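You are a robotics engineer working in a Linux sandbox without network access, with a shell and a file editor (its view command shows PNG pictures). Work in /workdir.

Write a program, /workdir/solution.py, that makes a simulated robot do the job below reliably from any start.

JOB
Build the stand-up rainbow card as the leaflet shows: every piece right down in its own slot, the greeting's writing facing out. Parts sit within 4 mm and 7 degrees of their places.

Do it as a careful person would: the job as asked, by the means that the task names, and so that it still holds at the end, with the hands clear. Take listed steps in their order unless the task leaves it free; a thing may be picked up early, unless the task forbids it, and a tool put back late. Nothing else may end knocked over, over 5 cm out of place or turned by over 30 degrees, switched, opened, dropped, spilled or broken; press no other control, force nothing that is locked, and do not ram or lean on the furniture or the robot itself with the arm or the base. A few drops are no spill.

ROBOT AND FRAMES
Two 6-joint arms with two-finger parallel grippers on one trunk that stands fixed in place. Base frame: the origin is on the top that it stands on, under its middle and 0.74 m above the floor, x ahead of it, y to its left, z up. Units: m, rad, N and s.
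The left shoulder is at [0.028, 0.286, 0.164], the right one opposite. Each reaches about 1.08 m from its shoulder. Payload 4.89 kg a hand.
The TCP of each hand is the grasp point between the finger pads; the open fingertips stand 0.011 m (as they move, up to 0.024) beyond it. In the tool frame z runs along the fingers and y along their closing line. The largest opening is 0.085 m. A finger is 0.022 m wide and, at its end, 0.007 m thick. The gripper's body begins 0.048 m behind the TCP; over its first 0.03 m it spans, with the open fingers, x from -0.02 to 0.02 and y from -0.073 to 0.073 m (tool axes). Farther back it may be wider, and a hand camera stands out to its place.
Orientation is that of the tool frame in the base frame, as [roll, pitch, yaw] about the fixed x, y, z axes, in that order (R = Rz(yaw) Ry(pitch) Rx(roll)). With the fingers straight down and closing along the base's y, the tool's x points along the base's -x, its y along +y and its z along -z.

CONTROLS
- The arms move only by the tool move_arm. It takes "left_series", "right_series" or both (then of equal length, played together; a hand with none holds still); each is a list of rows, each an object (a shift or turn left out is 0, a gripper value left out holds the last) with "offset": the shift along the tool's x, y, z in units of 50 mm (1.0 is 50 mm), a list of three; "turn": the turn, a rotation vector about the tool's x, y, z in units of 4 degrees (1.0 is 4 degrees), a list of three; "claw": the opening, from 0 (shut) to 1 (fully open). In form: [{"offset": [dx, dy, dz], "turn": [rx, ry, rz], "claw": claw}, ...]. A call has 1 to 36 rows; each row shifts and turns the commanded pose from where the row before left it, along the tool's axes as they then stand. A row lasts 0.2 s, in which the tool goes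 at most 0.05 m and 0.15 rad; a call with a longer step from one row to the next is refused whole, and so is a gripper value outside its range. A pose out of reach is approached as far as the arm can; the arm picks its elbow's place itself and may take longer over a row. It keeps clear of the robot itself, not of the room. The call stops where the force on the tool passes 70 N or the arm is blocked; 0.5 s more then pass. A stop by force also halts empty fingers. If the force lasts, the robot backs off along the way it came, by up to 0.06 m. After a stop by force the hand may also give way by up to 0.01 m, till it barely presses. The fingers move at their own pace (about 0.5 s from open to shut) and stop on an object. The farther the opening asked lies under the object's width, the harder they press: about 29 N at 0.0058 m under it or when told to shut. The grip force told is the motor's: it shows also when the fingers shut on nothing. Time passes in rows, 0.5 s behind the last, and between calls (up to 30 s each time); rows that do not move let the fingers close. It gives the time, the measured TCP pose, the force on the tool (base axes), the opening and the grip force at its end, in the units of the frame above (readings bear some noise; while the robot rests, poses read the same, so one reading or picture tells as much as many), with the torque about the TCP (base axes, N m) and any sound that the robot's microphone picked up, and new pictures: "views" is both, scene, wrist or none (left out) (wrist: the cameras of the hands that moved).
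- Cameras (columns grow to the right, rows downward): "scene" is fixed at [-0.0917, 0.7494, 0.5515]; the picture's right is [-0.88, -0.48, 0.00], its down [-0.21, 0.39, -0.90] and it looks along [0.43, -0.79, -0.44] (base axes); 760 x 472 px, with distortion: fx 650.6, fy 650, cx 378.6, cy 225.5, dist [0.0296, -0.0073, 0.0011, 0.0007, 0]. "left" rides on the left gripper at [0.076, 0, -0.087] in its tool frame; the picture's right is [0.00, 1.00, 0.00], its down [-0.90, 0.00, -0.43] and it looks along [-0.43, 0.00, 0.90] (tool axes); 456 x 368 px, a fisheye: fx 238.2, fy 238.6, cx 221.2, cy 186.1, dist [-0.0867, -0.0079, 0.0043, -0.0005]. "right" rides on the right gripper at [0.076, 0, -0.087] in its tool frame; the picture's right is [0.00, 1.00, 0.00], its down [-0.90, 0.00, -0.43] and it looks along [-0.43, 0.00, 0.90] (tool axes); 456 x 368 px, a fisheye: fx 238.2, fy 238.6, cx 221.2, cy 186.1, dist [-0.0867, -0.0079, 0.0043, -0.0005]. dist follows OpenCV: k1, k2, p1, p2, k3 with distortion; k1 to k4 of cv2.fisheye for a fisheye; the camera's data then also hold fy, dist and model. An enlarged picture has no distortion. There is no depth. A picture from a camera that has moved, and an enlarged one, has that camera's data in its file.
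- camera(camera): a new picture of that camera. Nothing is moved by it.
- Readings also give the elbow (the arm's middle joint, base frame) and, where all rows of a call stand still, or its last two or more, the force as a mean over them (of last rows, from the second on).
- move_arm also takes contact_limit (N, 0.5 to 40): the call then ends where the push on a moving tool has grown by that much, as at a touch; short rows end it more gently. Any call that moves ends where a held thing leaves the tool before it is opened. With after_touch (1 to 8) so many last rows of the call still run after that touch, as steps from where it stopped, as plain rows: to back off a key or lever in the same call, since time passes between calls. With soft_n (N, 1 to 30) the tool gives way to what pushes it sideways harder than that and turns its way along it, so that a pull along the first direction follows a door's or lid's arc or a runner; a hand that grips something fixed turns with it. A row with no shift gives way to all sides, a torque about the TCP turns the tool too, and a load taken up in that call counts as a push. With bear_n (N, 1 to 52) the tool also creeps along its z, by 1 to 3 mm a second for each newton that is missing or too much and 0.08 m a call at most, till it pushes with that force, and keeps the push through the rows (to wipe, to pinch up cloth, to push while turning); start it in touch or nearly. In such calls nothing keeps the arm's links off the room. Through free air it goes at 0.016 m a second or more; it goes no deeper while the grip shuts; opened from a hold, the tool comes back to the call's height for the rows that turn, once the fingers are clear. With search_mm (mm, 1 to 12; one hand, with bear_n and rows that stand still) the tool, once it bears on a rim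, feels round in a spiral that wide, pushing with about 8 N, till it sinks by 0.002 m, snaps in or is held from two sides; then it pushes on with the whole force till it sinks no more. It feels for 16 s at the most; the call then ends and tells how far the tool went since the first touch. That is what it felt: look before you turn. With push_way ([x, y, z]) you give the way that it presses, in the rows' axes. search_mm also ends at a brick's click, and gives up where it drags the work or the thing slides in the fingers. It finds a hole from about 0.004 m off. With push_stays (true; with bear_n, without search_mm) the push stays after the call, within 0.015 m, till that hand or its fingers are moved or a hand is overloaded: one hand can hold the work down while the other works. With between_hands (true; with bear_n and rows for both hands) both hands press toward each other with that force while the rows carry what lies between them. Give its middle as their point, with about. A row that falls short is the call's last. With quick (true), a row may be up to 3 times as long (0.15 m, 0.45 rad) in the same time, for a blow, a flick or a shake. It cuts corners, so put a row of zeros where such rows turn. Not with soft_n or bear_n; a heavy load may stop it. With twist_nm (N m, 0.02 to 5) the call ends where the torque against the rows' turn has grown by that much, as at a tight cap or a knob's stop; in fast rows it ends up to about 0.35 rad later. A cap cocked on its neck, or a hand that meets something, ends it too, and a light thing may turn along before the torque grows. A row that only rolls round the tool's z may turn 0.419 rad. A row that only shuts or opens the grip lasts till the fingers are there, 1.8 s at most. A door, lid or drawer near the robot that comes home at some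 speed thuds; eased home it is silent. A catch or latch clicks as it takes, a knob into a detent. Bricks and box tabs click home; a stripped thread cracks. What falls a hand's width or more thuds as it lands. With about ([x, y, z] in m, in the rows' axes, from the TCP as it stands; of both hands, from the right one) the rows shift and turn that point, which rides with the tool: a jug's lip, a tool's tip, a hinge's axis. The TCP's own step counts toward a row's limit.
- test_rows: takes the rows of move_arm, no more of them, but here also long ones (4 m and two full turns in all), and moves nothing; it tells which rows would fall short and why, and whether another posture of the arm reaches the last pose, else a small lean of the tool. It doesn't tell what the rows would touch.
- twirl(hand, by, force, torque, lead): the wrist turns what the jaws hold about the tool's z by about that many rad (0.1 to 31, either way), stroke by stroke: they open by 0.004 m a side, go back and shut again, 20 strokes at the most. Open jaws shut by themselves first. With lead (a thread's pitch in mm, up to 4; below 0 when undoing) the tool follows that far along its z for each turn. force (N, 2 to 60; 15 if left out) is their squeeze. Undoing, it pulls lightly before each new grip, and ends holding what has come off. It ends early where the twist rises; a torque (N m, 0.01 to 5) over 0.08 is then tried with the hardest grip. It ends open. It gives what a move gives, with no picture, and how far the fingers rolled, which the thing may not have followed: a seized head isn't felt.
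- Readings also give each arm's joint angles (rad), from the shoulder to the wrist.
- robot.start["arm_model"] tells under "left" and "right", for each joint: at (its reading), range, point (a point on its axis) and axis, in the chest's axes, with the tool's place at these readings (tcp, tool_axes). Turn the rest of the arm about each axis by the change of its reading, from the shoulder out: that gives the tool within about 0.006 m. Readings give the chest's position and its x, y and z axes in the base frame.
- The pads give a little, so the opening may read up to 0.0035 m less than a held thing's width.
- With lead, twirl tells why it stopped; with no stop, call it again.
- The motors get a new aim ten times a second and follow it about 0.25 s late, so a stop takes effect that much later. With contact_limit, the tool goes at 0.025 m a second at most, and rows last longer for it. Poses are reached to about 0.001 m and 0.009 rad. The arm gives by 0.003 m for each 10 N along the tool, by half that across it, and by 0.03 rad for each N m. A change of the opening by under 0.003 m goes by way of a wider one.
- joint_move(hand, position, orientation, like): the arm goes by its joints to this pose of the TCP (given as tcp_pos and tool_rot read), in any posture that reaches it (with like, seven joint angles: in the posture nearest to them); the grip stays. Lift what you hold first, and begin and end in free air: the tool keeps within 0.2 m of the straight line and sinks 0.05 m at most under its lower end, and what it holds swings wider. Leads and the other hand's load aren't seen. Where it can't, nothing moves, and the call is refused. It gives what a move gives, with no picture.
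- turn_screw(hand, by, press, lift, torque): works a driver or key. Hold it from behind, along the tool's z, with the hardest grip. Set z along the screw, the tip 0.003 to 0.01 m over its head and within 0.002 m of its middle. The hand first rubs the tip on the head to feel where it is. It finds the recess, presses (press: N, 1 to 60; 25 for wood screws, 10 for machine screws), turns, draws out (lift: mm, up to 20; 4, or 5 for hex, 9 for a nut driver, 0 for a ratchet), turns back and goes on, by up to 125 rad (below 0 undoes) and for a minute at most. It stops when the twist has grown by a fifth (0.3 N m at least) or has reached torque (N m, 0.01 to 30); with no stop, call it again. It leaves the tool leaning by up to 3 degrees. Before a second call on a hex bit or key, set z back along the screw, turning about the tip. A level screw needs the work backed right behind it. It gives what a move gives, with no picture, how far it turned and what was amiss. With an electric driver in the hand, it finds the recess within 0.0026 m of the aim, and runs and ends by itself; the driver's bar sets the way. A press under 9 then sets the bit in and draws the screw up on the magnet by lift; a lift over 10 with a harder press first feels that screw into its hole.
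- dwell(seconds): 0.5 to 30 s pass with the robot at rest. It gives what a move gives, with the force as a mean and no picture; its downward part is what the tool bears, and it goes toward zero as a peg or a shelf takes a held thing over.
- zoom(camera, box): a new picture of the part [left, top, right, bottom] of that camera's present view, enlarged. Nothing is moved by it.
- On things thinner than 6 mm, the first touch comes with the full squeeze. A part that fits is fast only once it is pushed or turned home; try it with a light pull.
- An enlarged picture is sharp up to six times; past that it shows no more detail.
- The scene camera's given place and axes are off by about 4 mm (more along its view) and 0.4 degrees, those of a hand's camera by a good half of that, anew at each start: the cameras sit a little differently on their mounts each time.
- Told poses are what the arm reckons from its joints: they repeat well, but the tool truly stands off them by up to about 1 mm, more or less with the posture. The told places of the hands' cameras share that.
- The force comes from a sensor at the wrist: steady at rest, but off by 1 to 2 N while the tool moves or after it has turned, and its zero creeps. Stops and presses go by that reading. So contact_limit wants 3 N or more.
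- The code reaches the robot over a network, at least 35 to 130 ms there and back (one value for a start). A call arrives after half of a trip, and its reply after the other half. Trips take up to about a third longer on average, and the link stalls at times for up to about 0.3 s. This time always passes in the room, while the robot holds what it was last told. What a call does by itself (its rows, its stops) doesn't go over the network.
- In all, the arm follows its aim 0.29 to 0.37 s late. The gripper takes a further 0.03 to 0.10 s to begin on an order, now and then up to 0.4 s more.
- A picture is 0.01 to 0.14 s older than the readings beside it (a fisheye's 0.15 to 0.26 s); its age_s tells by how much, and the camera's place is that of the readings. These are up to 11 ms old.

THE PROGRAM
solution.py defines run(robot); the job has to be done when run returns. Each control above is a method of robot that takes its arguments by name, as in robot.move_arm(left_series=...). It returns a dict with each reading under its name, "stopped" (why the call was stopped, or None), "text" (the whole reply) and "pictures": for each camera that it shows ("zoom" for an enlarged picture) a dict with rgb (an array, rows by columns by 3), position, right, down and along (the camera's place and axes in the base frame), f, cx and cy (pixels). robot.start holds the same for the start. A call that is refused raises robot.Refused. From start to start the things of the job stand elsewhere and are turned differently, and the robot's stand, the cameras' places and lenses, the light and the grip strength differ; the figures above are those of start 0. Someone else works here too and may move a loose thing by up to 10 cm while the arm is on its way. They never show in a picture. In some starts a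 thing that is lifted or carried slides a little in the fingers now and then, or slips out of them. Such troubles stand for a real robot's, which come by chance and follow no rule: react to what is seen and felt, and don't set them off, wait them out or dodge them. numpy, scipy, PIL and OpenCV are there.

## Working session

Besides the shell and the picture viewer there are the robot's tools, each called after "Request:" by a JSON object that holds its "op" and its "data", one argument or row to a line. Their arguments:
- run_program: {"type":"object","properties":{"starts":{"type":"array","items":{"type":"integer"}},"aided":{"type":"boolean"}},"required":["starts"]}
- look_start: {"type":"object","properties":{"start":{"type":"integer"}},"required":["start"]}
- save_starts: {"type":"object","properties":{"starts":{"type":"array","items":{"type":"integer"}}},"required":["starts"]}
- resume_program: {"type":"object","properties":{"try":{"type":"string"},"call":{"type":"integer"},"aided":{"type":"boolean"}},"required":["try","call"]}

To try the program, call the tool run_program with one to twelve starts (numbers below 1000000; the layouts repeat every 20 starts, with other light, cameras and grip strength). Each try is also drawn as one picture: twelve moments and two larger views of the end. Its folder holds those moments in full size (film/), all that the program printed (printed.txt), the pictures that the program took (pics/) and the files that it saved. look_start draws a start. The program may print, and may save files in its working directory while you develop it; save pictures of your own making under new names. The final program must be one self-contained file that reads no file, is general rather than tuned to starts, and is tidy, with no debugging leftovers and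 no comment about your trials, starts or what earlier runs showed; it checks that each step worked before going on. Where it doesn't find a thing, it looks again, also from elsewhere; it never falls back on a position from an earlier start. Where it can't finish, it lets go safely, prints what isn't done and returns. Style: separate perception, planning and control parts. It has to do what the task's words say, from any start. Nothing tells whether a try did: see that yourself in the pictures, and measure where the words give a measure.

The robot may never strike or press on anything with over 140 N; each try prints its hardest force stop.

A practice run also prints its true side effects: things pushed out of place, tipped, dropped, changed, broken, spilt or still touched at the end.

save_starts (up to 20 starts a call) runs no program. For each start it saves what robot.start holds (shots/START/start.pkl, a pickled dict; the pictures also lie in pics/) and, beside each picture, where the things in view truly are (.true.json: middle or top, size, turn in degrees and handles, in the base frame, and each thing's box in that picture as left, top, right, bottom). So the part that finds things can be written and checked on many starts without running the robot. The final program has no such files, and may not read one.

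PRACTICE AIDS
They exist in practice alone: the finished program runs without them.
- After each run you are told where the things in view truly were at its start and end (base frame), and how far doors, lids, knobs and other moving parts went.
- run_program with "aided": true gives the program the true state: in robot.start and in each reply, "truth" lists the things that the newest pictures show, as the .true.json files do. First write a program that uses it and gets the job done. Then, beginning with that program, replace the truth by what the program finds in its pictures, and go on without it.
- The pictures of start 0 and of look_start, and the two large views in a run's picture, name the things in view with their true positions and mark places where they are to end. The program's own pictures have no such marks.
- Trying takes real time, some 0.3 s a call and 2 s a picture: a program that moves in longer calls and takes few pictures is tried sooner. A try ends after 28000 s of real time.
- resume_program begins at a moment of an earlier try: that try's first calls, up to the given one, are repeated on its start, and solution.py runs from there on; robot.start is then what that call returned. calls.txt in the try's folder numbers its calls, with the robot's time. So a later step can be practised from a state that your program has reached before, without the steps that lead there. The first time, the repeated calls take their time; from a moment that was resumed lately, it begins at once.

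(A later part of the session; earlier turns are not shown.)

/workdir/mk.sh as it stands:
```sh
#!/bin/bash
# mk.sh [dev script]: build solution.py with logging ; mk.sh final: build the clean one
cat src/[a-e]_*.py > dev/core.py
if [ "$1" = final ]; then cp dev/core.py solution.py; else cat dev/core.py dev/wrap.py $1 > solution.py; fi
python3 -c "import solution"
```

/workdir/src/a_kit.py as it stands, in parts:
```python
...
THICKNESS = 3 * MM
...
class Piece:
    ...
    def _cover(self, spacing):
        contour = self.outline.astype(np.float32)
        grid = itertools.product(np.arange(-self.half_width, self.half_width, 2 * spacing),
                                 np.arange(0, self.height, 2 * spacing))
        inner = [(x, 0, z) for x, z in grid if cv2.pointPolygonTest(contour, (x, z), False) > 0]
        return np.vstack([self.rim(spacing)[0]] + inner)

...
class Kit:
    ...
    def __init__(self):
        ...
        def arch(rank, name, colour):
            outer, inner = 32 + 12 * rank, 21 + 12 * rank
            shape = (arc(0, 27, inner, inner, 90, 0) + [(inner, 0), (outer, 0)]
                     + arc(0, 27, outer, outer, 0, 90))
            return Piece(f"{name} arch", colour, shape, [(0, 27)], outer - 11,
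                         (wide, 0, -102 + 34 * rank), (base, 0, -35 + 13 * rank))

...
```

```bash
cd /workdir && cat src/b_see.py
```

```text
# ======================================================================================
# Perception
# ======================================================================================

NOMINAL_MOUNT = pose((0.076, 0, -0.0875), (0, -25.5 * DEG, 0)) @ pose(turn=(0, 0, 90 * DEG))
FINGERTIP = 24 * MM


def gripper_prisms(gap):
    """The hand in its tool frame, as rows of (x from, x to, z from, z to, half y at each z)."""
    g = gap / 2 / MM
    return MM * np.array([(-11, 11, 12, 24, g + 7, g + 7),
                          (-11, 11, -19, 12, g + 12.5, g + 12.5),
                          (-11, 11, -59, -19, 62 + g / 2, g + 28),
                          (-11, 11, -92, -59, 48, 64 + g / 2),
                          (-20, 20, -78, -19, 24, g + 15),
                          (-58, 38, -150, -78, 40, 40),
                          (38, 98, -128, -78, 22, 22)])


class View:
    """A picture with its camera's pose; `white` is the colour that this camera gives to grey."""

    def __init__(self, picture, frame=None, white=(1, 1, 1), tool=None, gap=0.0):
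        if frame is None:
            frame = np.eye(4)
            frame[:3] = np.c_[tuple(picture[key] for key in ("right", "down", "along", "position"))]
        self.pose, self.tool, self.gap = frame, tool, gap
        self.rgb = picture["rgb"].astype(np.float32) / np.float32(white)
        self.focal = np.array([picture["f"], picture.get("fy", picture["f"])])
        self.centre = np.array([picture["cx"], picture["cy"]]) - 0.5
        self.fisheye = picture["dist"] if picture.get("model") == "fisheye" else None

    @property
    def eye(self):
        return self.pose[:3, 3]

    def project(self, points):
        local = (points - self.eye) @ self.pose[:3, :3]
        if self.fisheye is None:
            scale = 1 / np.maximum(local[..., 2], 1e-3)
        else:
            radius = np.hypot(local[..., 0], local[..., 1]) + 1e-9
            angle = np.arctan2(radius, local[..., 2])
            scale = angle * np.polyval([*self.fisheye[::-1], 1], angle ** 2) / radius
        return self.centre + self.focal * local[..., :2] * scale[..., None]

    def without(self, solids):
        """The picture with NaN on the hand and on these solids, each given by two end faces."""
        solids = list(solids)
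        if self.tool is not None:
            for x0, x1, z0, z1, y0, y1 in gripper_prisms(self.gap)[:3]:
                solids.append([apply(self.tool, [(x0, -y, z), (x1, -y, z), (x1, y, z), (x0, y, z)])
                               for y, z in ((y0, z0), (y1, z1))])
        hidden = np.zeros(self.rgb.shape[:2], np.uint8)
        for faces in solids:
            first, second = (np.clip(self.project(face), -2e4, 2e4).astype(np.int32) for face in faces)
            sides = np.stack([first, np.roll(first, 1, 0), np.roll(second, 1, 0), second], axis=1)
            for polygon in (first, second, *sides):
                cv2.fillPoly(hidden, [polygon], 1)
        hidden = cv2.dilate(hidden, np.ones((3, 3), np.uint8))
        return np.where(hidden[..., None] > 0, np.float32("nan"), self.rgb)


def sample(image, pixels):
    """The image at a 2D array of pixel positions; NaN outside it."""
    return cv2.remap(image, pixels.astype(np.float32), None, cv2.INTER_LINEAR,
                     borderMode=cv2.BORDER_CONSTANT, borderValue=(np.nan,) * 3)


def hue(rgb):
    """Colour without its brightness."""
    return rgb / (np.sum(rgb, axis=-1, keepdims=True) + 1e-6)


def likeness(rgb, colour):
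    """About 1 where the hue is that of this colour, 0 where it is grey or another."""
    wanted, seen = hue(colour) - 1 / 3, hue(rgb + 5) - 1 / 3
    share = seen @ wanted / (wanted @ wanted)
    return np.clip(2 * share - 0.4, 0, 1) * np.clip(5 * (unit(seen) @ unit(wanted)) - 3.3, 0, 1)


def ground_grid(centre, reach, spacing, height):
    steps = np.arange(-reach, reach + spacing / 2, spacing)
    x, y = np.meshgrid(centre[0] + steps, centre[1] + steps)
    return np.dstack([x, y, np.full_like(x, height)])


def table_white(view):
    """The camera's colour cast, from the commonest hue on the table top under it."""
    hues = hue(sample(cv2.blur(view.rgb, (5, 5)), view.project(ground_grid((0.25, 0), 0.25, 0.01, 0))))
    hues = hues[np.isfinite(hues).all(axis=-1)]
    near = cdist(hues, hues) < 0.015
    return 3 * hues[near[np.argmax(near.sum(axis=1))]].mean(axis=0)


def search_board(view, board, centre, reach):
    """Rough poses for a board: the best matches of its shape in a top view, both ways round."""
    spacing, border = 2.5 * MM, 15 * MM
    radius = np.linalg.norm(board.size / 2 + border)
    grid = ground_grid(centre, reach + radius, spacing, BOARD_HEIGHT)
    seen = sample(view.without([]), view.project(grid))
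    top_view = np.nan_to_num(likeness(seen, board.colour), nan=0.4).astype(np.float32)
    patch = ground_grid((0, 0), round(radius / spacing) * spacing, spacing, 0)
    yaws = np.arange(0, 180, 2) * DEG
    scores = []
    for yaw in yaws:
        beyond = (np.abs(apply(pose(turn=(0, 0, -yaw)), patch)[..., :2]) - board.size / 2).max(axis=-1)
        inside = (beyond < 0) * (0.3 + (beyond > -border))
        outside = (beyond > 0) & (beyond < border)
        template = inside / inside.sum() - outside / outside.sum()
        scores.append(cv2.matchTemplate(top_view, template.astype(np.float32), cv2.TM_CCORR))
    scores = np.array(scores)
    for _ in range(2):
        k, row, column = np.unravel_index(scores.argmax(), scores.shape)
        if scores[k, row, column] < 0.2:
            return
        middle = grid[row + len(patch) // 2, column + len(patch) // 2]
        yield pose(middle, (0, 0, yaws[k]))
        yield pose(middle, (0, 0, yaws[k] - np.pi))
        scores[:, max(row - 25, 0):row + 25, max(column - 25, 0):column + 25] = 0


def board_edges(board, view, frame):
    """Points on the board's edges that this view can show, with normals that leave its colour."""
    def rectangle(middle, size):
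        for axis, sign in itertools.product((0, 1), (1, -1)):
            normal, along = sign * np.eye(3)[axis], np.eye(3)[1 - axis]
            half = size[1 - axis] / 2 - 1.5 * MM
            stations = np.linspace(-half, half, max(3, int(half / (2 * MM))))
            yield middle + normal * size[axis] / 2 + np.outer(stations, along), normal

    edges = [(points, -normal) for slot in board.slots
             for points, normal in rectangle((slot.x, slot.y, 0), (slot.length, SLOT_WIDTH))]
    eye = apply(inv(frame), view.eye)
    for points, normal in rectangle((0, 0, 0), board.size):
        if (eye - points[0]) @ normal > 0:
            points = points - (0, 0, BOARD_HEIGHT)
        edges.append((points, normal))
    return (np.vstack([points for points, _ in edges]),
            np.vstack([np.tile(normal, (len(points), 1)) for points, normal in edges]))


def across_edges(view, points, tangents, normals):
    """The pixels of edge points, and there the unit directions across the edges."""
    pixels = view.project(points)
    across = unit(view.project(points + 1e-4 * tangents) - pixels)[:, ::-1] * (1, -1)
    outward = np.sum((view.project(points + 1e-4 * normals) - pixels) * across, axis=1)
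    return pixels, across * np.sign(outward)[:, None]


def peaks(strength, steps):
    """For each row, where its greatest value lies and how great it is; 0 if it lies at an end."""
    best = np.nan_to_num(strength[:, 1:-1]).argmax(axis=1) + 1
    before, peak, after = (strength[np.arange(len(best)), best + k] for k in (-1, 0, 1))
    found = (peak >= before) & (peak >= after)
    shift = (before - after) / (2 * np.minimum(before - 2 * peak + after, -1e-9))
    return steps[best] + np.where(found, shift, 0) * (steps[1] - steps[0]), np.where(found, peak, 0)


def fit_board(view, board, guess, pieces, slack=1.0):
    """Refines a board's pose on its edges. Returns it with the share of the edges that agree."""
    image = view.without(piece.faces(guess @ pose((piece.slot.x, piece.slot.y, -SLOT_DEPTH))
                                     if piece.slot.board is board else piece.slot.seat())
                         for piece in pieces
                         if piece.slot and (piece.slot.board is board or piece.slot.board.pose is not None))
    tint = view.rgb @ board.tint
    masked_tint = image @ board.tint
    points, normals = board_edges(board, view, guess)
    frame = guess
    pixel = np.linalg.norm(view.eye - guess[:3, 3]) / view.focal[0]
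    for span in (max(4.0, 5 * MM / pixel), max(3.0, 2.5 * MM / pixel), 2.0, 1.5):
        outward = normals @ frame[:3, :3].T
        pixels, across = across_edges(view, apply(frame, points), np.cross(outward, frame[:3, 2]), outward)
        steps = np.arange(-span - 1.5, span + 1.6, 0.5)
        lines = pixels[:, None] + steps[:, None] * across[:, None]
        fall = -ndimage.gaussian_filter1d(sample(tint, lines), 2.0, order=1, mode="nearest")
        offset, strength = peaks(fall[:, 2:-2], steps[2:-2])
        visible = np.isfinite(sample(masked_tint, lines)[:, np.abs(steps) < 2.1]).all(axis=1)
        used = visible & (strength > 0.7)
        if used.sum() < 30:
            return guess, 0.0
        found = (pixels + offset[:, None] * across)[used]

        def errors(change):
            moved = frame @ pose(change[:3], change[3:])
            return np.sum((view.project(apply(moved, points[used])) - found) * across[used], axis=1)

        def residuals(change):
            moved = frame @ pose(change[:3], change[3:])
            error = errors(change) / (span / 4)
            level = np.r_[(moved[2, 3] - BOARD_HEIGHT) / (0.4 * MM), moved[:2, 2] / 0.0006] / slack
            return np.r_[np.sign(error) * np.sqrt(np.log1p(error ** 2)), level]

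        change = least_squares(residuals, np.zeros(6), x_scale=1e-3, max_nfev=20).x
        agree = np.zeros(len(points), bool)
        agree[used] = np.abs(errors(change)) < 0.9
        frame = frame @ pose(change[:3], change[3:])
    ends = normals[:, 0] != 0
    return frame, min(agree[kind].sum() / max(visible[kind].sum(), 20) for kind in (ends, ~ends))


def piece_support(view, piece, frame):
    """The share of a piece's upper rim that shows its colour, if the piece has this pose."""
    points, normals = piece.rim(2 * MM)
    eye = apply(inv(frame), view.eye)
    shown = (np.sum(unit(eye - points) * normals, axis=1) > 0.3) & (points[:, 2] > piece.height * 0.6)
    if not shown.any():
        return 0.0
    colours = sample(view.without([]), view.project(apply(frame, points[shown]))[None])[0]
    colours = colours[np.isfinite(colours).all(axis=1)]
    wanted = hue(piece.colour)
    tolerance = 0.04 + 0.45 * np.linalg.norm(wanted - 1 / 3)
    return np.sum(np.linalg.norm(hue(colours) - wanted, axis=1) < tolerance) / max(len(colours), 4)


def locate_board(view, board, pieces, slack=1.0):
    """The board's pose, near where it was or anywhere in the view; None if it isn't seen."""
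    if board.pose is not None:
        frame, support = fit_board(view, board, board.pose, pieces, slack)
        if support > 0.7:
            return frame
    area = ((0.3, view.eye[1] / 2), 0.45) if board.pose is None else (board.pose[:2, 3], 0.15)
    best, best_score = None, 0.0
    for guess in search_board(view, board, *area):
        if board.pose is not None and guess[:3, 0] @ board.pose[:3, 0] < 0:
            continue
        frame, _ = fit_board(view, board, guess, pieces, slack)
        frame, support = fit_board(view, board, frame, pieces, slack)
        shown = [piece_support(view, piece, frame @ pose((piece.slot.x, piece.slot.y, -SLOT_DEPTH)))
                 for piece in pieces if piece.slot and piece.slot.board is board]
        score = support + sum(shown) / max(len(shown), 1)
        if support > 0.5 and score > best_score:
            best, best_score = frame, score
    return best


def solve_mount(tools, sightings):
    """The camera's pose on the tool, from tool poses and one board's poses in the camera's frame."""
    first = tools[0] @ NOMINAL_MOUNT @ sightings[0]
    noise = MM * np.array([0.15, 0.15, 0.2, 1.5, 1.5, 0.7])
    tolerance = MM * np.array([3, 3, 3, 4, 4, 4])

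    def unpack(x):
        return NOMINAL_MOUNT @ pose(x[:3], x[3:6]), first @ pose(x[6:9], x[9:])

    def residuals(x):
        mount, board = unpack(x)
        errors = [twist(inv(board) @ tool @ mount @ seen) / noise for tool, seen in zip(tools, sightings)]
        level = np.r_[(board[2, 3] - BOARD_HEIGHT) / (0.6 * MM), board[:2, 2] / 0.002]
        return np.r_[np.ravel(errors), level, x[:6] / tolerance]

    result = least_squares(residuals, np.zeros(12), x_scale=1e-3)
    return unpack(result.x)[0], np.abs(result.fun).max()
```

```bash
cd /workdir && cat src/c_plan.py src/d_control.py
```

```text
# ======================================================================================
# Planning
# ======================================================================================

FINGERS_DOWN = pose(turn=(np.pi, 0, 0))
PICK_GAP = 12 * MM
RELEASE_GAP = 7 * MM
LIFT_OUT = SLOT_DEPTH + 10 * MM


def looking_down(position, yaw=np.pi):
    return pose(position, (0, 0, yaw)) @ FINGERS_DOWN


def line(start, end, step=45 * MM):
    """Poses from just after the start to the end, each within one row of the one before."""
    change = twist(inv(start) @ end)
    count = int(max(np.linalg.norm(change[:3]) / step, np.linalg.norm(change[3:]) / (3 * step))) + 1
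    return [start @ pose(change[:3] * k / count, change[3:] * k / count) for k in range(1, count + 1)]


def chain(start, end, radius, count):
    """A row of spheres (x, y, z, radius)."""
    return np.c_[np.linspace(start, end, count), np.full(count, radius)]


def prism_clearance(prisms, spheres):
    """The least distance between any of the prisms and any of the spheres, in the prisms' frame."""
    if not len(spheres):
        return np.inf
    x, y, z, radius = spheres.T[:, :, None]
    x0, x1, z0, z1, y0, y1 = prisms.T
    slope = (y1 - y0) / (z1 - z0)
    side = (np.abs(y) - y0 - slope * (np.clip(z, z0, z1) - z0)) / np.hypot(1, slope)
    beyond = np.array([np.maximum(x0 - x, x - x1), side, np.maximum(z0 - z, z - z1)])
    distance = np.linalg.norm(np.maximum(beyond, 0), axis=0) + np.minimum(beyond.max(axis=0), 0)
    return (distance - radius).min()


def sphere_clearance(first, second):
    return (cdist(first[:, :3], second[:, :3]) - first[:, 3:] - second[:, 3]).min()


def seen_from(frame, spheres):
    return np.c_[apply(inv(frame), spheres[:, :3]), spheres[:, 3]]


@dataclass
class Posture:
    """An arm at one tool pose: its last joint's angle, and its links as spheres."""
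    roll: float
    upper: np.ndarray
    lower: np.ndarray
    hand: np.ndarray

    def spheres(self):
        return np.vstack([self.upper, self.lower, self.hand])


class Kinematics:
    """One arm in its usual posture: elbow up, shoulder toward the robot's middle."""

    def __init__(self, model, chest):
        points, axes = np.array(model["point"]) + chest, np.array(model["axis"])

        def length(first, second):
            return np.linalg.norm(np.cross(points[second] - points[first], axes[1]))

        self.origin = points[0]
        self.side = np.sign(self.origin[1])
        self.offset = abs((points[5] - points[0]) @ axes[1])
        self.upper_arm, self.forearm, self.wrist = length(1, 3), length(3, 4), length(5, 6)
        self.tool_length = np.linalg.norm(model["tcp"] + chest - points[6])
        self.bend_range = model["range"][3]
        self.roll_limit = model["range"][6][1] - 0.08
        self.column = chain(self.origin - (0, 0, 0.13), self.origin, 0.066, 4)

    def posture(self, tool):
        """None if the pose is out of reach."""
        up, along, tcp = np.array([0, 0, 1.0]), tool[:3, 2], tool[:3, 3]
        centre = tcp - self.tool_length * along
        x, y, _ = centre - self.origin
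        if np.hypot(x, y) < self.offset + 0.03:
            return None
        heading = np.arctan2(y, x) + self.side * np.arcsin(self.offset / np.hypot(x, y))
        ahead = np.array([np.cos(heading), np.sin(heading), 0])
        inward = self.side * np.cross(ahead, up)
        forward = self.side * np.cross(inward, along)
        if np.linalg.norm(forward) < 0.25:
            return None
        forward = unit(forward)
        knee = centre - self.wrist * forward
        end = knee - self.offset * inward
        span = np.linalg.norm(end - self.origin)
        a, b = self.upper_arm, self.forearm
        bend = np.arccos(np.clip((span ** 2 - a ** 2 - b ** 2) / (2 * a * b), -1, 1))
        if not self.bend_range[0] + 0.25 < bend < self.bend_range[1] - 0.03:
            return None
        rise = (np.arctan2((end - self.origin) @ up, (end - self.origin) @ ahead)
                + np.arctan2(b * np.sin(bend), a + b * np.cos(bend)))
        elbow = self.origin + a * (np.cos(rise) * ahead + np.sin(rise) * up)
        upper = [self.column,
                 chain(self.origin + 0.04 * inward, self.origin + 0.16 * inward, 0.062, 4),
                 chain(self.origin + 0.138 * inward, elbow + 0.138 * inward, 0.052, 12),
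                 chain(elbow + 0.02 * inward, elbow + 0.15 * inward, 0.062, 4)]
        lower = [chain(elbow, end, 0.044, 12),
                 chain(end - 0.02 * inward, knee, 0.044, 5),
                 chain(knee - 0.02 * forward, centre, 0.044, 4),
                 chain(centre - 0.02 * along, centre + 0.08 * along, 0.044, 4)]
        hand = np.c_[apply(tool, [(0, 0, 0), (0, 0, -0.08), (0.07, 0, -0.1)]), (0.03, 0.07, 0.035)]
        roll = np.arctan2(np.cross(-forward, tool[:3, 0]) @ along, -forward @ tool[:3, 0])
        return Posture(roll, np.vstack(upper), np.vstack(lower), hand)

    def sweep(self, start, end):
        """Poses on an arc about the shoulder, turning the way that the wrist can; None if none."""
        def polar(tool):
            x, y, z = tool[:3, 3] - self.origin
            lean = np.cross((0, 0, -1), tool[:3, 2])
            lean = unit(lean) * np.arctan2(np.linalg.norm(lean), -tool[2, 2])
            upright = pose(turn=-lean) @ tool
            bearing = self.side * (wrapped(self.side * np.arctan2(y, x) - 0.5) + 0.5)
            return np.r_[np.hypot(x, y), bearing, z, np.arctan2(upright[1, 0], upright[0, 0]), lean]

        def tool_at(radius, bearing, z, yaw, *lean):
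            position = self.origin + (radius * np.cos(bearing), radius * np.sin(bearing), z)
            return pose(position, lean) @ looking_down((0, 0, 0), yaw)

        first, last = polar(start), polar(end)
        short_turn = wrapped(last[3] - first[3])
        for turn in (short_turn, short_turn - np.copysign(2 * np.pi, short_turn)):
            last[3] = first[3] + turn
            change = last - first
            way = np.linalg.norm(change[:3] * (1, max(first[0], last[0]), 1))
            count = int(max(way / 0.045, (abs(turn) + np.linalg.norm(change[4:])) / 0.14)) + 1
            path = [tool_at(*values) for values in np.linspace(first, last, count + 1)]
            postures = [self.posture(tool) for tool in path[1:]]
            if all(postures) and np.abs(np.unwrap([p.roll for p in postures])).max() < self.roll_limit:
                return path[1:]
        return None

    def parking(self, heading, height):
        """A pose out of the way, with the arm turned outward by this angle."""
        turn = pose(self.origin * (1, 1, 0), (0, 0, self.side * heading))
        return turn @ looking_down((0.36, -self.side * self.offset, height))


class Surroundings:
    """What an arm has to keep clear of: boards, standing pieces, the leaflet and the trunk."""

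    def __init__(self, kit, arms, ignored=None):
        self.arms = arms
        self.trunk = np.vstack([chain((-0.1, 0, 0.085), (0.035, 0, 0.085), 0.035, 6),
                                chain((-0.01, 0, 0.02), (-0.01, 0, 0.05), 0.05, 2),
                                chain((-0.01, 0, 0.1), (-0.19, 0, 0.9), 0.022, 30)])
        things, self.top = [], BOARD_HEIGHT
        for piece in kit.standing():
            if piece is not ignored:
                sway = THICKNESS / 2 + 0.012 * piece.points[:, 2]
                things.append(np.c_[apply(piece.slot.seat(), piece.points), sway])
                self.top = max(self.top, things[-1][:, 2].max())
        for board in kit.boards:
            steps = [np.linspace(-half, half, 12) for half in board.size / 2 - 0.008]
            grid = [(x, y, -BOARD_HEIGHT / 2) for x, y in itertools.product(*steps)]
            things.append(np.c_[apply(board.pose, grid), np.full(len(grid), BOARD_HEIGHT / 2)])
        self.things = np.vstack(things)
        self.tree = cKDTree(self.things[:, :3])
        self.leaflet_foot = np.mean([board.pose[0, 3] + board.size[1] / 2 + 0.008
                                     for board in kit.boards if board is not kit.base])

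    def _room_clearance(self, spheres):
        """To the table, and to the leaflet, which leans back from behind the racks."""
        x, _, z, radius = spheres.T
        slope = (self.leaflet_foot - x) * np.cos(27 * DEG) + z * np.sin(27 * DEG)
        return (np.minimum(np.maximum(slope, z - 0.27), z + 0.02) - radius).min()

    def clearance(self, hand, tool, gap, load=None):
        """The room to spare at this tool pose; `load` is a held piece with its pose on the tool."""
        posture = self.arms[hand].posture(tool)
        if posture is None or abs(posture.roll) > self.arms[hand].roll_limit:
            return -np.inf
        robot = np.vstack([self.trunk, self.arms[OTHER[hand]].column])
        bulky = np.vstack([robot, posture.upper]) + (0, 0, 0, 6 * MM)
        links = np.vstack([posture.upper[4:], posture.lower])
        near = np.vstack([self.things[self.tree.query_ball_point(apply(tool, (0, 0, -0.06)), 0.14)], bulky])
        spare = [prism_clearance(gripper_prisms(gap), seen_from(tool, near)),
                 sphere_clearance(links, robot) - 10 * MM,
                 sphere_clearance(posture.lower[-12:], posture.upper) - 3 * MM,
                 (self.tree.query(links[:, :3])[0] - links[:, 3]).min() - 8 * MM,
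                 self._room_clearance(np.vstack([links, posture.hand]))]
        if load:
            piece, hold = load
            body = np.c_[apply(tool @ hold, piece.points), np.full(len(piece.points), 4 * MM)]
            spare += [self.tree.query(body[:, :3])[0].min() - 7 * MM,
                      sphere_clearance(body, bulky), self._room_clearance(body)]
        return min(spare)

    def is_free(self, hand, path, gap, load=None, margin=0.0):
        return all(self.clearance(hand, tool, gap, load) > margin for tool in path)

    def route(self, hand, start, goal, gap, load=None):
        """Poses up from the start and across to above the goal; None if there is no free way."""
        def height_for(tool, level):
            lowest = apply(tool, [(x, 0, FINGERTIP) for x in (-11 * MM, 11 * MM)])[:, 2].min()
            if load:
                lowest = min(lowest, apply(tool @ load[1], load[0].points)[:, 2].min())
            return max(level - lowest, 0.0)

        levels = np.arange(self.top + 0.02, 0.035, -0.035)
        for leaving, arriving in sorted(itertools.product(levels, levels), key=sum, reverse=True):
            up, over = raised(start, height_for(start, leaving)), raised(goal, height_for(goal, arriving))
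            if not (self.arms[hand].posture(up) and self.arms[hand].posture(over)):
                continue
            across = self.arms[hand].sweep(up, over)
            if across and self.is_free(hand, across, gap, load, 4 * MM):
                return line(start, up) + across
        return None

    def way_aside(self, hand, start, gap, busy_now, busy_path):
        """Poses that take this hand's arm out of the other one's path; None if there are none."""
        arm, busy = self.arms[hand], self.arms[OTHER[hand]]
        swept = np.vstack([posture.spheres() for posture in map(busy.posture, busy_path) if posture])

        def apart(tool, spheres):
            return sphere_clearance(arm.posture(tool).spheres(), spheres) > 15 * MM

        def out_of_the_way(tool):
            return sphere_clearance(arm.posture(tool).spheres()[5:], swept) > 20 * MM

        if out_of_the_way(start):
            return []
        standing = busy.posture(busy_now).spheres()
        for heading, height in itertools.product((10, 40, 75, -15, 110, 170), (0.42, 0.62)):
            spot = arm.parking(heading * DEG, height)
            path = out_of_the_way(spot) and self.route(hand, start, spot, gap)
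            if path and all(apart(tool, standing) for tool in path):
                return path
        return None


@dataclass
class Grip:
    """A way to take a piece: the tool's pose in its frame, and a tip of the hand while it is drawn."""
    hand: str
    on_piece: np.ndarray
    tip: float
    cost: float

    def drawing(self, seat):
        """Tool poses from the pinch until the piece is out of its slot; the hand rights itself."""
        pinch = apply(self.on_piece, (0, 0, FINGERTIP - 5 * MM))
        return [raised(seat, lift) @ turned_about(pinch, (self.tip * share, 0, 0)) @ self.on_piece
                for lift in np.linspace(0, LIFT_OUT, 9)
                for share in [max(0.0, 1 - lift / (SLOT_DEPTH + 4 * MM))]]

    def approach(self, seat):
        """The tool pose from which the fingers slide onto the piece."""
        return raised(self.drawing(seat)[0], 30 * MM)


def grips_for(piece, room, last_hand):
    """The grips that fit both at the piece's slot and at its goal, best first."""
    def on_piece(hub, side, lean):
        up = np.array([side * np.sin(lean), 0, np.cos(lean)])
        position = np.insert(hub, 1, 0) + (piece.reach + FINGERTIP) * up
        return looking_down(position, 0 if side > 0 else np.pi) @ pose(turn=(0, -lean, 0))

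    def spare(hand, path, gap):
        return min(room.clearance(hand, tool, gap) for tool in path)

    def column(tool):
        return [raised(tool, lift) for lift in (0, 0.012, 0.025, 0.045, 0.07)]

    here, there = piece.slot.seat(), piece.goal.seat()
    near_hand = "left" if here[1, 3] > there[1, 3] else "right"
    best_lean = 15 if piece.half_width > 60 * MM else 0
    grips = []
    for tip in (0, 8, 11, 14, 17):
        for hand, hub, side, lean in itertools.product(HANDS, piece.hubs, (1, -1), (0, 15, -15, 25, -25)):
            grip = Grip(hand, on_piece(hub, side, lean * DEG), tip * DEG, 0.0)
            least = spare(hand, column(there @ grip.on_piece), RELEASE_GAP)
            if least > 0:
                least = min(least, spare(hand, column(grip.drawing(here)[0]), PICK_GAP))
            if least > 0:
                grip.cost = (abs(lean - best_lean) / 15 + (hand != near_hand) + 0.5 * (hand != last_hand)
                             + max(0.0, 2 - least / (2 * MM)))
                grips.append(grip)
        if grips:
            yield from sorted(grips, key=lambda grip: grip.cost)
            grips = []


# ======================================================================================
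# Control
# ======================================================================================

FULL_GAP = 85 * MM
MAX_ROWS = 36


def rows_along(start, path):
    rows = []
    for before, after in zip([start] + path, path):
        change = twist(inv(before) @ after)
        rows.append({"offset": (change[:3] / (50 * MM)).tolist(), "turn": (change[3:] / (4 * DEG)).tolist()})
    return rows


class Arm:
    """One hand with its camera. `aim` follows the pose that the robot was last told."""

    def __init__(self, robot, hand):
        self.robot, self.hand = robot, hand
        self.mount, self.white = NOMINAL_MOUNT, np.ones(3)
        self.lens = robot.start["pictures"][hand]
        self._read(robot.start)
        self.aim = self.tool

    def _read(self, reply):
        turn = Rotation.from_euler("xyz", reply[f"{self.hand}_tool_rot"]).as_rotvec()
        self.tool = pose(reply[f"{self.hand}_tcp_pos"], turn)
        self.force = np.array(reply.get(f"{self.hand}_mean force", reply[f"{self.hand}_force"]))
        self.gap = reply[f"{self.hand}_finger_gap"]
        self.stopped = reply["stopped"]

    def _play(self, rows, **options):
        self._read(self.robot.move_arm(**{f"{self.hand}_series": rows}, **options))

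    def follow(self, path, gap=None, limit=None, rest=2):
        """Moves through these poses, one a row. False if the robot stopped or fell short."""
        path = list(path) + [path[-1]] * rest
        options = {"contact_limit": limit} if limit else {}
        for first in range(0, len(path), MAX_ROWS):
            part = path[first:first + MAX_ROWS]
            rows = rows_along(self.aim, part)
            if gap is not None and first == 0:
                rows[0]["claw"] = gap / FULL_GAP
            self._play(rows, **options)
            miss = twist(inv(part[-1]) @ self.tool)
            if self.stopped or np.linalg.norm(miss[:3]) > 5 * MM or np.linalg.norm(miss[3:]) > 2 * DEG:
                self.aim = self.tool
                return False
            self.aim = part[-1]
        return True

    def glide(self, goal, step=45 * MM, **options):
        return self.follow(line(self.aim, goal, step), **options)

    def aim_for(self, goal):
        """The aim that takes the measured pose to this goal."""
        return goal @ inv(self.tool) @ self.aim

    def set_gap(self, gap):
        self._play([{"claw": gap / FULL_GAP}, {}, {}])

    def can_follow(self, path):
        stride = len(path) // (MAX_ROWS - 1) + 1
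        rows = rows_along(self.aim, path[::-1][::stride][::-1])
        return "fall short" not in self.robot.test_rows(**{f"{self.hand}_series": rows})["text"]

    def look(self, above=12 * DEG, half_angle=25 * DEG):
        """An undistorted picture around a direction that far above the camera's axis."""
        focal, x, y = (self.lens[key] for key in ("f", "cx", "cy"))
        box = np.array([x, y - focal * above] * 2) + focal * half_angle * np.array([-1, -1, 1, 1])
        picture = self.robot.zoom(camera=self.hand, box=[int(round(v)) for v in box])["pictures"]["zoom"]
        return View(picture, self.tool @ self.mount, self.white, self.tool, self.gap)

    def look_wide(self):
        picture = self.robot.camera(camera=self.hand)["pictures"][self.hand]
        return View(picture, self.tool @ self.mount, self.white, self.tool, self.gap)
```

```bash
cd /workdir && cat src/e_job.py dev/wrap.py dev/plan_test.py
```

```text
# ======================================================================================
# The job
# ======================================================================================

class Builder:
    def __init__(self, robot):
        chest = np.array(robot.start["chest position"])
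        self.robot = robot
        self.kit = Kit()
        self.arms = {hand: Arm(robot, hand) for hand in HANDS}
        self.models = {hand: Kinematics(robot.start["arm_model"][hand], chest) for hand in HANDS}
        self.loads = dict.fromkeys(HANDS)
        self.last_hand = "right"

    def room(self, ignored=None):
        return Surroundings(self.kit, self.models, ignored)

    # ---- moving about

    def make_way(self, hand, path):
        """Takes the other arm out of this hand's path. False if it can't go anywhere."""
        other = self.arms[OTHER[hand]]
        aside = self.room().way_aside(other.hand, other.aim, other.gap, self.arms[hand].aim, path)
        return aside is not None and (not aside or other.follow(aside, rest=0))

    def travel(self, arm, goal, gap=None, ignored=None):
        """Goes to above the goal, with the way down to it left free by the other arm."""
        path = self.room(ignored).route(arm.hand, arm.aim, goal, gap or arm.gap, self.loads[arm.hand])
        if path is None or not self.make_way(arm.hand, path + line(path[-1], goal)):
            raise Trouble("there is no free way")
        if not arm.follow(path, gap=gap, rest=3):
            raise Trouble(f"the arm did not arrive ({arm.stopped})")

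    # ---- finding things

    def survey(self):
        """Finds the three boards from high up, looking again from other places if need be."""
        for arm in self.arms.values():
            arm.glide(raised(arm.aim, 0.42 - arm.aim[2, 3]), gap=PICK_GAP, rest=0)
        for x, y in ((0.40, 0.22), (0.48, 0.15), (0.42, 0.40)):
            for arm in sorted(self.arms.values(), key=lambda arm: self.models[arm.hand].side * arm.aim[1, 3]):
                model = self.models[arm.hand]
                spot = looking_down((x, model.side * y, 0.42))
                arm.follow(model.sweep(arm.aim, spot) or line(arm.aim, spot), rest=3)
            for arm in self.arms.values():
                view = arm.look_wide()
                cast = table_white(view)
                arm.white, view.rgb = arm.white * cast, view.rgb / np.float32(cast)
                for board in self.kit.boards:
                    frame = locate_board(view, board, self.kit.pieces, slack=4)
                    if frame is not None and (board.pose is None or abs(frame[1, 3] - view.eye[1]) < y):
                        board.pose = frame
            if all(board.pose is not None for board in self.kit.boards):
                return
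        raise Trouble("not found: " + ", ".join(board.name for board in self.kit.boards if board.pose is None))

    def calibrate(self, arm):
        """Finds how the camera sits on the hand, by looking at the base with the wrist turned."""
        model, base = self.models[arm.hand], self.kit.base
        for _ in range(3):
            tools, sightings = [], []
            for height, roll in ((0.22, -120), (0.10, -120), (0.10, 0), (0.22, 0), (0.22, 120), (0.10, 120)):
                room = self.room()
                for shift in (0, 0.03, -0.03, 0.06, 0.09, 0.12):
                    spot = looking_down(base.pose[:3, 3] + (shift, 0, height))
                    posture = model.posture(spot)
                    spot = spot @ pose(turn=(0, 0, roll * DEG - posture.roll if posture else 0))
                    if room.is_free(arm.hand, [spot, raised(spot, 0.06)], arm.gap, margin=10 * MM):
                        break
                else:
                    continue
                self.travel(arm, spot)
                if arm.aim[2, 3] > spot[2, 3] + MM:
                    arm.glide(spot, rest=3)
                view = arm.look()
                frame = locate_board(view, base, self.kit.pieces, slack=20)
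                if frame is not None:
                    base.pose = frame
                    tools.append(arm.tool)
                    sightings.append(inv(view.pose) @ frame)
            if len(tools) >= 4:
                mount, misfit = solve_mount(tools, sightings)
                if misfit < 6:
                    arm.mount = mount
                    return
        raise Trouble(f"the {arm.hand} camera's place could not be measured")

    def sight(self, arm, board):
        """Looks at a board and notes where it is. Returns the view and how far it had moved."""
        view = arm.look()
        frame = locate_board(view, board, self.kit.pieces)
        if frame is None:
            frame = locate_board(arm.look_wide(), board, self.kit.pieces)
        if frame is None:
            raise Trouble(f"the {board.name} is not seen")
        change = twist(inv(board.pose) @ frame)
        board.pose = frame
        return view, np.linalg.norm(change[:2]) + 0.1 * abs(change[5])

    def come_over(self, arm, board, goal, **options):
        """Travels to above goal(), again if the board turns out to have moved."""
        for _ in range(4):
            self.travel(arm, goal(), **options)
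            view, moved = self.sight(arm, board)
            if moved < 6 * MM:
                return view
        raise Trouble(f"the {board.name} keeps moving")

    # ---- one piece

    def choose_grip(self, piece):
        room = self.room(ignored=piece)
        for grip in grips_for(piece, room, self.last_hand):
            arm = self.arms[grip.hand]
            approach, drawing = grip.approach(piece.slot.seat()), grip.drawing(piece.slot.seat())
            placed = piece.goal.seat() @ grip.on_piece
            fetch = room.route(arm.hand, arm.aim, approach, PICK_GAP)
            carry = fetch and room.route(arm.hand, drawing[-1], placed, THICKNESS, (piece, inv(grip.on_piece)))
            if not carry:
                continue
            fetch += line(fetch[-1], drawing[0])
            whole = fetch + drawing[-1:] + carry + line(carry[-1], placed)
            if self.make_way(arm.hand, whole) and arm.can_follow(fetch) and arm.can_follow(whole):
                return grip
        raise Trouble("no hand can take it there")

    def pick(self, piece, grip):
        arm, slot = self.arms[grip.hand], piece.slot
        self.last_hand = grip.hand
        self.come_over(arm, slot.board, lambda: grip.approach(slot.seat()), gap=PICK_GAP, ignored=piece)
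        arm.glide(arm.aim_for(grip.approach(slot.seat())), step=30 * MM)
        if not arm.glide(arm.aim_for(grip.drawing(slot.seat())[0]), step=4 * MM, limit=4):
            raise Trouble("the fingers met something")
        arm.set_gap(0)
        if not 1.5 * MM < arm.gap < 7 * MM:
            raise Trouble("the fingers did not close on it")
        self.sight(arm, slot.board)
        drawing = grip.drawing(slot.seat())
        error = twist(inv(drawing[0]) @ arm.tool)
        on_piece = grip.on_piece @ pose(error[:3] * (1, 0, 1), error[3:] * (0, 1, 0))
        offset = inv(drawing[0]) @ arm.aim
        piece.slot, self.loads[arm.hand] = None, (piece, inv(on_piece))
        if not arm.follow([tool @ offset for tool in drawing[1:]], limit=15):
            raise Trouble("it did not come out of its slot")

    def align(self, arm, slot, height):
        """Brings the held piece's foot over the slot; the arm takes small steps only from afar."""
        piece, hold = self.loads[arm.hand]
        target = slot.seat() @ pose((0, 0, SLOT_DEPTH + height))
        for attempt in range(7):
            error = twist(inv(target) @ arm.tool @ hold)
            sideways = abs(error[1]) + piece.half_foot * abs(error[5])
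            if max(sideways / 0.3, abs(error[0]) / 0.5, abs(error[2]) / 1.0) < MM * (1 + 0.1 * attempt):
                break
            tilt = error[3:5] * (np.abs(error[3:5]) > 0.008)
            gain = 1.0 if attempt == 0 else 0.7
            goal = target @ pose(-gain * error[:3], -gain * np.r_[tilt, error[5]]) @ inv(target) @ arm.aim
            aside = target @ pose((2 * MM, 2 * MM, 4 * MM), (0, 0, 0.02)) @ inv(target) @ goal
            if not arm.follow(line(arm.aim, aside, 5 * MM) + [aside] + line(aside, goal, 3 * MM), limit=4):
                return False
        return True

    def insert(self, arm, slot):
        """Lowers the held piece until it bears on something. Returns how far it is from its seat."""
        piece, hold = self.loads[arm.hand]

        def left():
            return (inv(slot.seat()) @ arm.tool @ hold)[2, 3]

        free = arm.force[2]
        for depth, step in ((SLOT_DEPTH - 2.5 * MM, 1.5 * MM), (2 * MM, 2 * MM), (-1 * MM, MM), (-2.5 * MM, MM)):
            arrived = arm.glide(raised(arm.aim, depth - left()), step=step, limit=5)
            if not arrived or arm.force[2] - free > 2.5:
                break
        return left()

    def place(self, arm, slot):
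        piece, hold = self.loads[arm.hand]

        def hover():
            return raised(slot.seat(), LIFT_OUT) @ inv(hold)

        self.come_over(arm, slot.board, hover)
        arm.glide(raised(hover(), arm.aim[2, 3] - hover()[2, 3]), rest=0)
        arm.glide(hover(), step=20 * MM, rest=3)
        for attempt in range(3):
            self.sight(arm, slot.board)
            self.align(arm, slot, 2.5 * MM)
            if self.insert(arm, slot) < 3 * MM:
                break
            arm.glide(hover(), step=5 * MM, rest=3)
        else:
            raise Trouble("it does not go into its slot")
        arm.set_gap(RELEASE_GAP)
        piece.slot, self.loads[arm.hand] = slot, None
        arm.glide(raised(arm.aim, 40 * MM), step=8 * MM)
        self.sight(arm, slot.board)

    def build(self):
        self.survey()
        for arm in self.arms.values():
            self.calibrate(arm)
        for piece in self.kit.pieces:
            grip = self.choose_grip(piece)
            self.pick(piece, grip)
            self.place(self.arms[grip.hand], piece.goal)


def run(robot):
    Builder(robot).build()


# ---------------- development logging (not part of the final program)
import pickle as _pk, traceback as _tb, time as _tm
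_LOG=[];_TXT=[];_S={'n':0,'t':0,'depth':0}
np.set_printoptions(suppress=True,linewidth=220,precision=2)
def _say(*a): _TXT.append(f"[{_S['n']} {_S['t']}] "+' '.join(str(x) for x in a))
class _Robot:
    def __init__(s,r): s._r=r; s.start=r.start; s.Refused=r.Refused
    def __getattr__(s,name):
        f=getattr(s._r,name)
        def call(**k):
            _S['n']+=1
            r=f(**k)
            _S['t']=r.get('time_s',_S['t'])
            for p in r['pictures'].values(): p['call']=_S['n']
            _LOG.append(('call',_S['n'],name,k,{a:b for a,b in r.items() if a not in('pictures',)}))
            if name=='move_arm':
                h='left' if 'left_series' in k else 'right'
                snd=[l for l in r['text'].split('\n') if 'sound' in l or 'heard' in l or 'short' in l]
                _say('   move',h[0],len(k[h+'_series']),k.get('contact_limit',''),np.array(r[h+'_tcp_pos'])*1e3,'F',r.get(h+'_mean force',r[h+'_force']),'gap',r[h+'_finger_gap'],r[h+'_finger_force'],r['stopped'] or '',*snd)
            if name=='test_rows' and 'fall short' in r['text']: _say('   TEST',r['text'][:200])
            return r
        return call
def _fmt(v):
    if isinstance(v,np.ndarray) and v.shape==(4,4): return str(twist(v)*1e3)
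    if isinstance(v,(Piece,Board)): return v.name
    if isinstance(v,Slot): return v.board.name
    if isinstance(v,Arm): return v.hand
    if isinstance(v,Grip): return f'Grip({v.hand} x{v.on_piece[0,3]*1e3:.0f} side{np.sign(v.on_piece[0,0])} lean{-np.degrees(np.arcsin(v.on_piece[2,0])):.0f} tip{v.tip/DEG:.0f} cost{v.cost:.1f})'
    if isinstance(v,(float,np.floating)): return f'{v:.4f}'
    if isinstance(v,tuple): return '('+', '.join(_fmt(x) for x in v)+')'
    if isinstance(v,(list,View,Builder)) or callable(v): return ''
    return str(v)
def _strip(v):
    if isinstance(v,View): return ('view',v.call,v.pose,v.white_,v.tool,v.gap)
    if isinstance(v,Board): return ('board',v.name,v.pose)
    if isinstance(v,Piece): return ('piece',v.name)
    if isinstance(v,list) and v and isinstance(v[0],Piece): return ('pieces',[None if p.slot is None else 'home' if p.slot is p.home else 'goal' for p in v],[b.pose for b in _S['b'].kit.boards])
    if hasattr(v,'__dataclass_fields__'): return dict(v.__dict__)
    return v
def _trace(owner,name,keep=False,enter=False):
    f=getattr(owner,name,None) if owner else globals().get(name)
    if f is None: return
    def g(*a,**k):
        if enter: _say('>',name,*[_fmt(x) for x in a])
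        rec=[_strip(x) for x in a] if keep else None
        t0=_tm.process_time()
        try: r=f(*a,**k)
        except Trouble as e:
            _say('!',name,repr(e)); raise
        if keep: _LOG.append(('fn',_S['n'],name,rec,k,_strip(r)))
        if not(enter and r is None): _say(' ',name,*[_fmt(x) for x in a if isinstance(x,(Piece,Board))],'->',_fmt(r),'cpu %.1f'%(_tm.process_time()-t0))
        return r
    setattr(owner,name,g) if owner else globals().__setitem__(name,g)
_vi=View.__init__
def _vinit(s,picture,frame=None,white=(1,1,1),*a,**k):
    _vi(s,picture,frame,white,*a,**k); s.call=picture.get('call',0); s.white_=white
View.__init__=_vinit
_bi=Builder.__init__
def _binit(s,r): _bi(s,r); _S['b']=s
Builder.__init__=_binit
for _n in ('locate_board','solve_mount','trace_edge','fit_face','piece_stands','writing_shown','find_lying'): _trace(None,_n,keep=True)
for _n in ('fit_board','table_white'): _trace(None,_n)
for _n in ('survey','calibrate','choose_grip','pick','place','align','insert','measure_hold','verify','recover','settle','inspect'): _trace(Builder,_n,enter=_n not in('align','insert'))
_run=run
def run(robot):
    t0=_tm.time()
    try:
        (globals().get('_dev') or _run)(_Robot(robot))
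    except Exception:
        _say(_tb.format_exc()); print(_tb.format_exc()[-400:])
    finally:
        _say('real',round(_tm.time()-t0))
        open('trace.txt','w').write('\n'.join(_TXT)+'\n'); _pk.dump(_LOG,open('log.pkl','wb'))
import sys,json,glob,pickle,time
from core import *
import core
np.set_printoptions(suppress=True,linewidth=200,precision=3)
def truth(s):
    T={}
    for f in glob.glob(f'shots/{s}/pics/*.true.json'):
        for t in json.load(open(f))['things']: T[t['name']]=t
    def P(n,dy=0): t=T[n];return pose(t['centre'][:2]+[.019],(0,0,t['yaw']*DEG))@pose((0,dy,0))
    return [P('slotted card base'),P('yellow rainbow arch'),P('greeting banner',.084)]
class R:
    def __init__(s,k): s.start=pickle.load(open(f'shots/{k}/start.pkl','rb'))
def follow(s,path,gap=None,**k):
    for r in rows_along(s.aim,list(path)):
        assert np.linalg.norm(r['offset'])<=1 and np.linalg.norm(r['turn'])*4*DEG<=.15,r
    s.aim=s.tool=path[-1];s.gap=gap or s.gap;R.rows+=len(path);return True
if __name__=='__main__':
  Arm.follow=follow;Arm.can_follow=lambda s,p:True
  for k in map(int,sys.argv[1:]):
    b=Builder(R(k));R.rows=0;t0=time.time()
    for bd,p in zip(b.kit.boards,truth(k)): bd.pose=p
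    for h,a in b.arms.items():
        a.aim=a.tool=looking_down((.4,.22*b.models[h].side,.42));a.gap=PICK_GAP
    o=[]
    for p in b.kit.pieces:
        try:
            g=b.choose_grip(p);a=b.arms[g.hand]
            b.travel(a,g.approach(p.slot.seat()),gap=PICK_GAP,ignored=p);a.aim=g.drawing(p.slot.seat())[-1];p.slot=None;b.loads[a.hand]=(p,inv(g.on_piece));a.gap=.003
            b.travel(a,raised(p.goal.seat(),LIFT_OUT)@g.on_piece);a.aim=raised(p.goal.seat()@g.on_piece,.04);b.loads[a.hand]=None;b.last_hand=a.hand
            oa=b.arms[OTHER[a.hand]].aim
            o.append(f"{g.hand[0]}{'+' if g.on_piece[0,0]>0 else '-'}{-np.degrees(np.arcsin(g.on_piece[2,0]))+1e-6:.0f}"+(f"t{g.tip/DEG:.0f}" if g.tip else '')+('B' if oa[0,3]<0.1 else ''))
        except Trouble as e: o.append('FAIL:'+p.name+':'+str(e)[:8]);b.loads=dict.fromkeys(HANDS)
        p.slot=p.goal
    print(k,*o,R.rows,round(time.time()-t0),flush=True)
```

```bash
cd /workdir && python3 - <<'E'
import re
p='src/a_kit.py';s=open(p).read()
s=s.replace("""        inner = [(x, 0, z) for x, z in grid if cv2.pointPolygonTest(contour, (x, z), False) > 0]
        return np.vstack([self.rim(spacing)[0]] + inner)""","""        inner = [(x, 0, z) for x, z in grid if cv2.pointPolygonTest(contour, (x, z), True) > THICKNESS]
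        rim, normals = self.rim(spacing)
        return np.vstack([rim - normals * THICKNESS / 2] + inner)""")
s=s.replace("[(0, 27)], outer - 11,","[(0, 27)], outer - 10,")
open(p,'w').write(s)
E
./mk.sh && cd /workdir && PYTHONPATH=dev python3 dev/plan_test.py 6 13 0
```

```text
Traceback (most recent call last):
  File "/workdir/dev/plan_test.py", line 2, in <module>
    from core import *
  File "/workdir/dev/core.py", line 9, in <module>
    import cv2
ModuleNotFoundError: No module named 'cv2'
```

Request:
{"op": "run_program", "data": {
  "starts": [6],
  "aided": true
}}

```text
start 6: the program ran to its end; ended at 68 s after 37 calls; force stops 0; side effects: none; picture: runs/009_start6/film.png
truly, at the start (base frame, m): slotted card base middle [0.303, 0.061, 0.01], turned -34.0 degrees; greeting banner middle [0.256, -0.185, 0.024], turned -93.0 degrees; paper cloud middle [0.31, -0.141, 0.03], turned -93.0 degrees; paper cloud middle [0.305, -0.235, 0.03], turned -93.0 degrees; purple rainbow arch middle [0.245, 0.367, 0.034], turned -96.0 degrees; blue rainbow arch middle [0.279, 0.364, 0.04], turned -96.0 degrees; green rainbow arch middle [0.313, 0.36, 0.046], turned -96.0 degrees; yellow rainbow arch middle [0.347, 0.357, 0.052], turned -96.0 degrees; orange rainbow arch middle [0.38, 0.353, 0.058], turned -96.0 degrees; red rainbow arch middle [0.414, 0.35, 0.064], turned -96.0 degrees; pink paper balloon middle [0.366, -0.148, 0.071], turned -93.0 degrees; teal paper balloon middle [0.361, -0.232, 0.083], turned -93.0 degrees; purple paper balloon middle [0.421, -0.232, 0.086], turned -93.0 degrees; paper sun middle [0.425, -0.153, 0.083], turned -93.0 degrees; sky panel middle [0.447, 0.347, 0.09], turned -96.0 degrees; rainbow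 card leaflet middle [0.601, 0.049, 0.133], turned -93.0 degrees
truly, at the end (base frame, m): slotted card base middle [0.303, 0.061, 0.01], turned -34.0 degrees; greeting banner middle [0.256, -0.185, 0.024], turned -93.0 degrees; paper cloud middle [0.31, -0.141, 0.03], turned -93.0 degrees; paper cloud middle [0.305, -0.235, 0.03], turned -93.0 degrees; purple rainbow arch middle [0.245, 0.367, 0.034], turned -96.0 degrees; blue rainbow arch middle [0.279, 0.364, 0.04], turned -96.0 degrees; green rainbow arch middle [0.313, 0.36, 0.046], turned -96.0 degrees; yellow rainbow arch middle [0.347, 0.357, 0.052], turned -96.0 degrees; orange rainbow arch middle [0.38, 0.353, 0.058], turned -96.0 degrees; red rainbow arch middle [0.414, 0.35, 0.064], turned -96.0 degrees; pink paper balloon middle [0.366, -0.148, 0.071], turned -93.0 degrees; teal paper balloon middle [0.361, -0.232, 0.083], turned -93.0 degrees; purple paper balloon middle [0.421, -0.232, 0.086], turned -93.0 degrees; paper sun middle [0.425, -0.153, 0.083], turned -93.0 degrees; sky panel middle [0.447, 0.347, 0.09], turned -96.0 degrees; narrow drying rack middle [0.34, -0.189, 0.01], turned -93.0 degrees
^^^^^^^^
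  File "solution.py", line 1048, in run
    Builder(robot).build()
    ~~~~~~~~~~~~~~~~~~~~^^
  File "solution.py", line 1042, in build
    grip = self.choose_grip(piece)
  File "solution.py", line 1097, in g
    try: r=f(*a,**k)
           ~^^^^^^^^
  File "solution.py", line 963, in choose_grip
    raise Trouble("no hand can take it there")
<run_path>.Trouble: no hand can take it there
```

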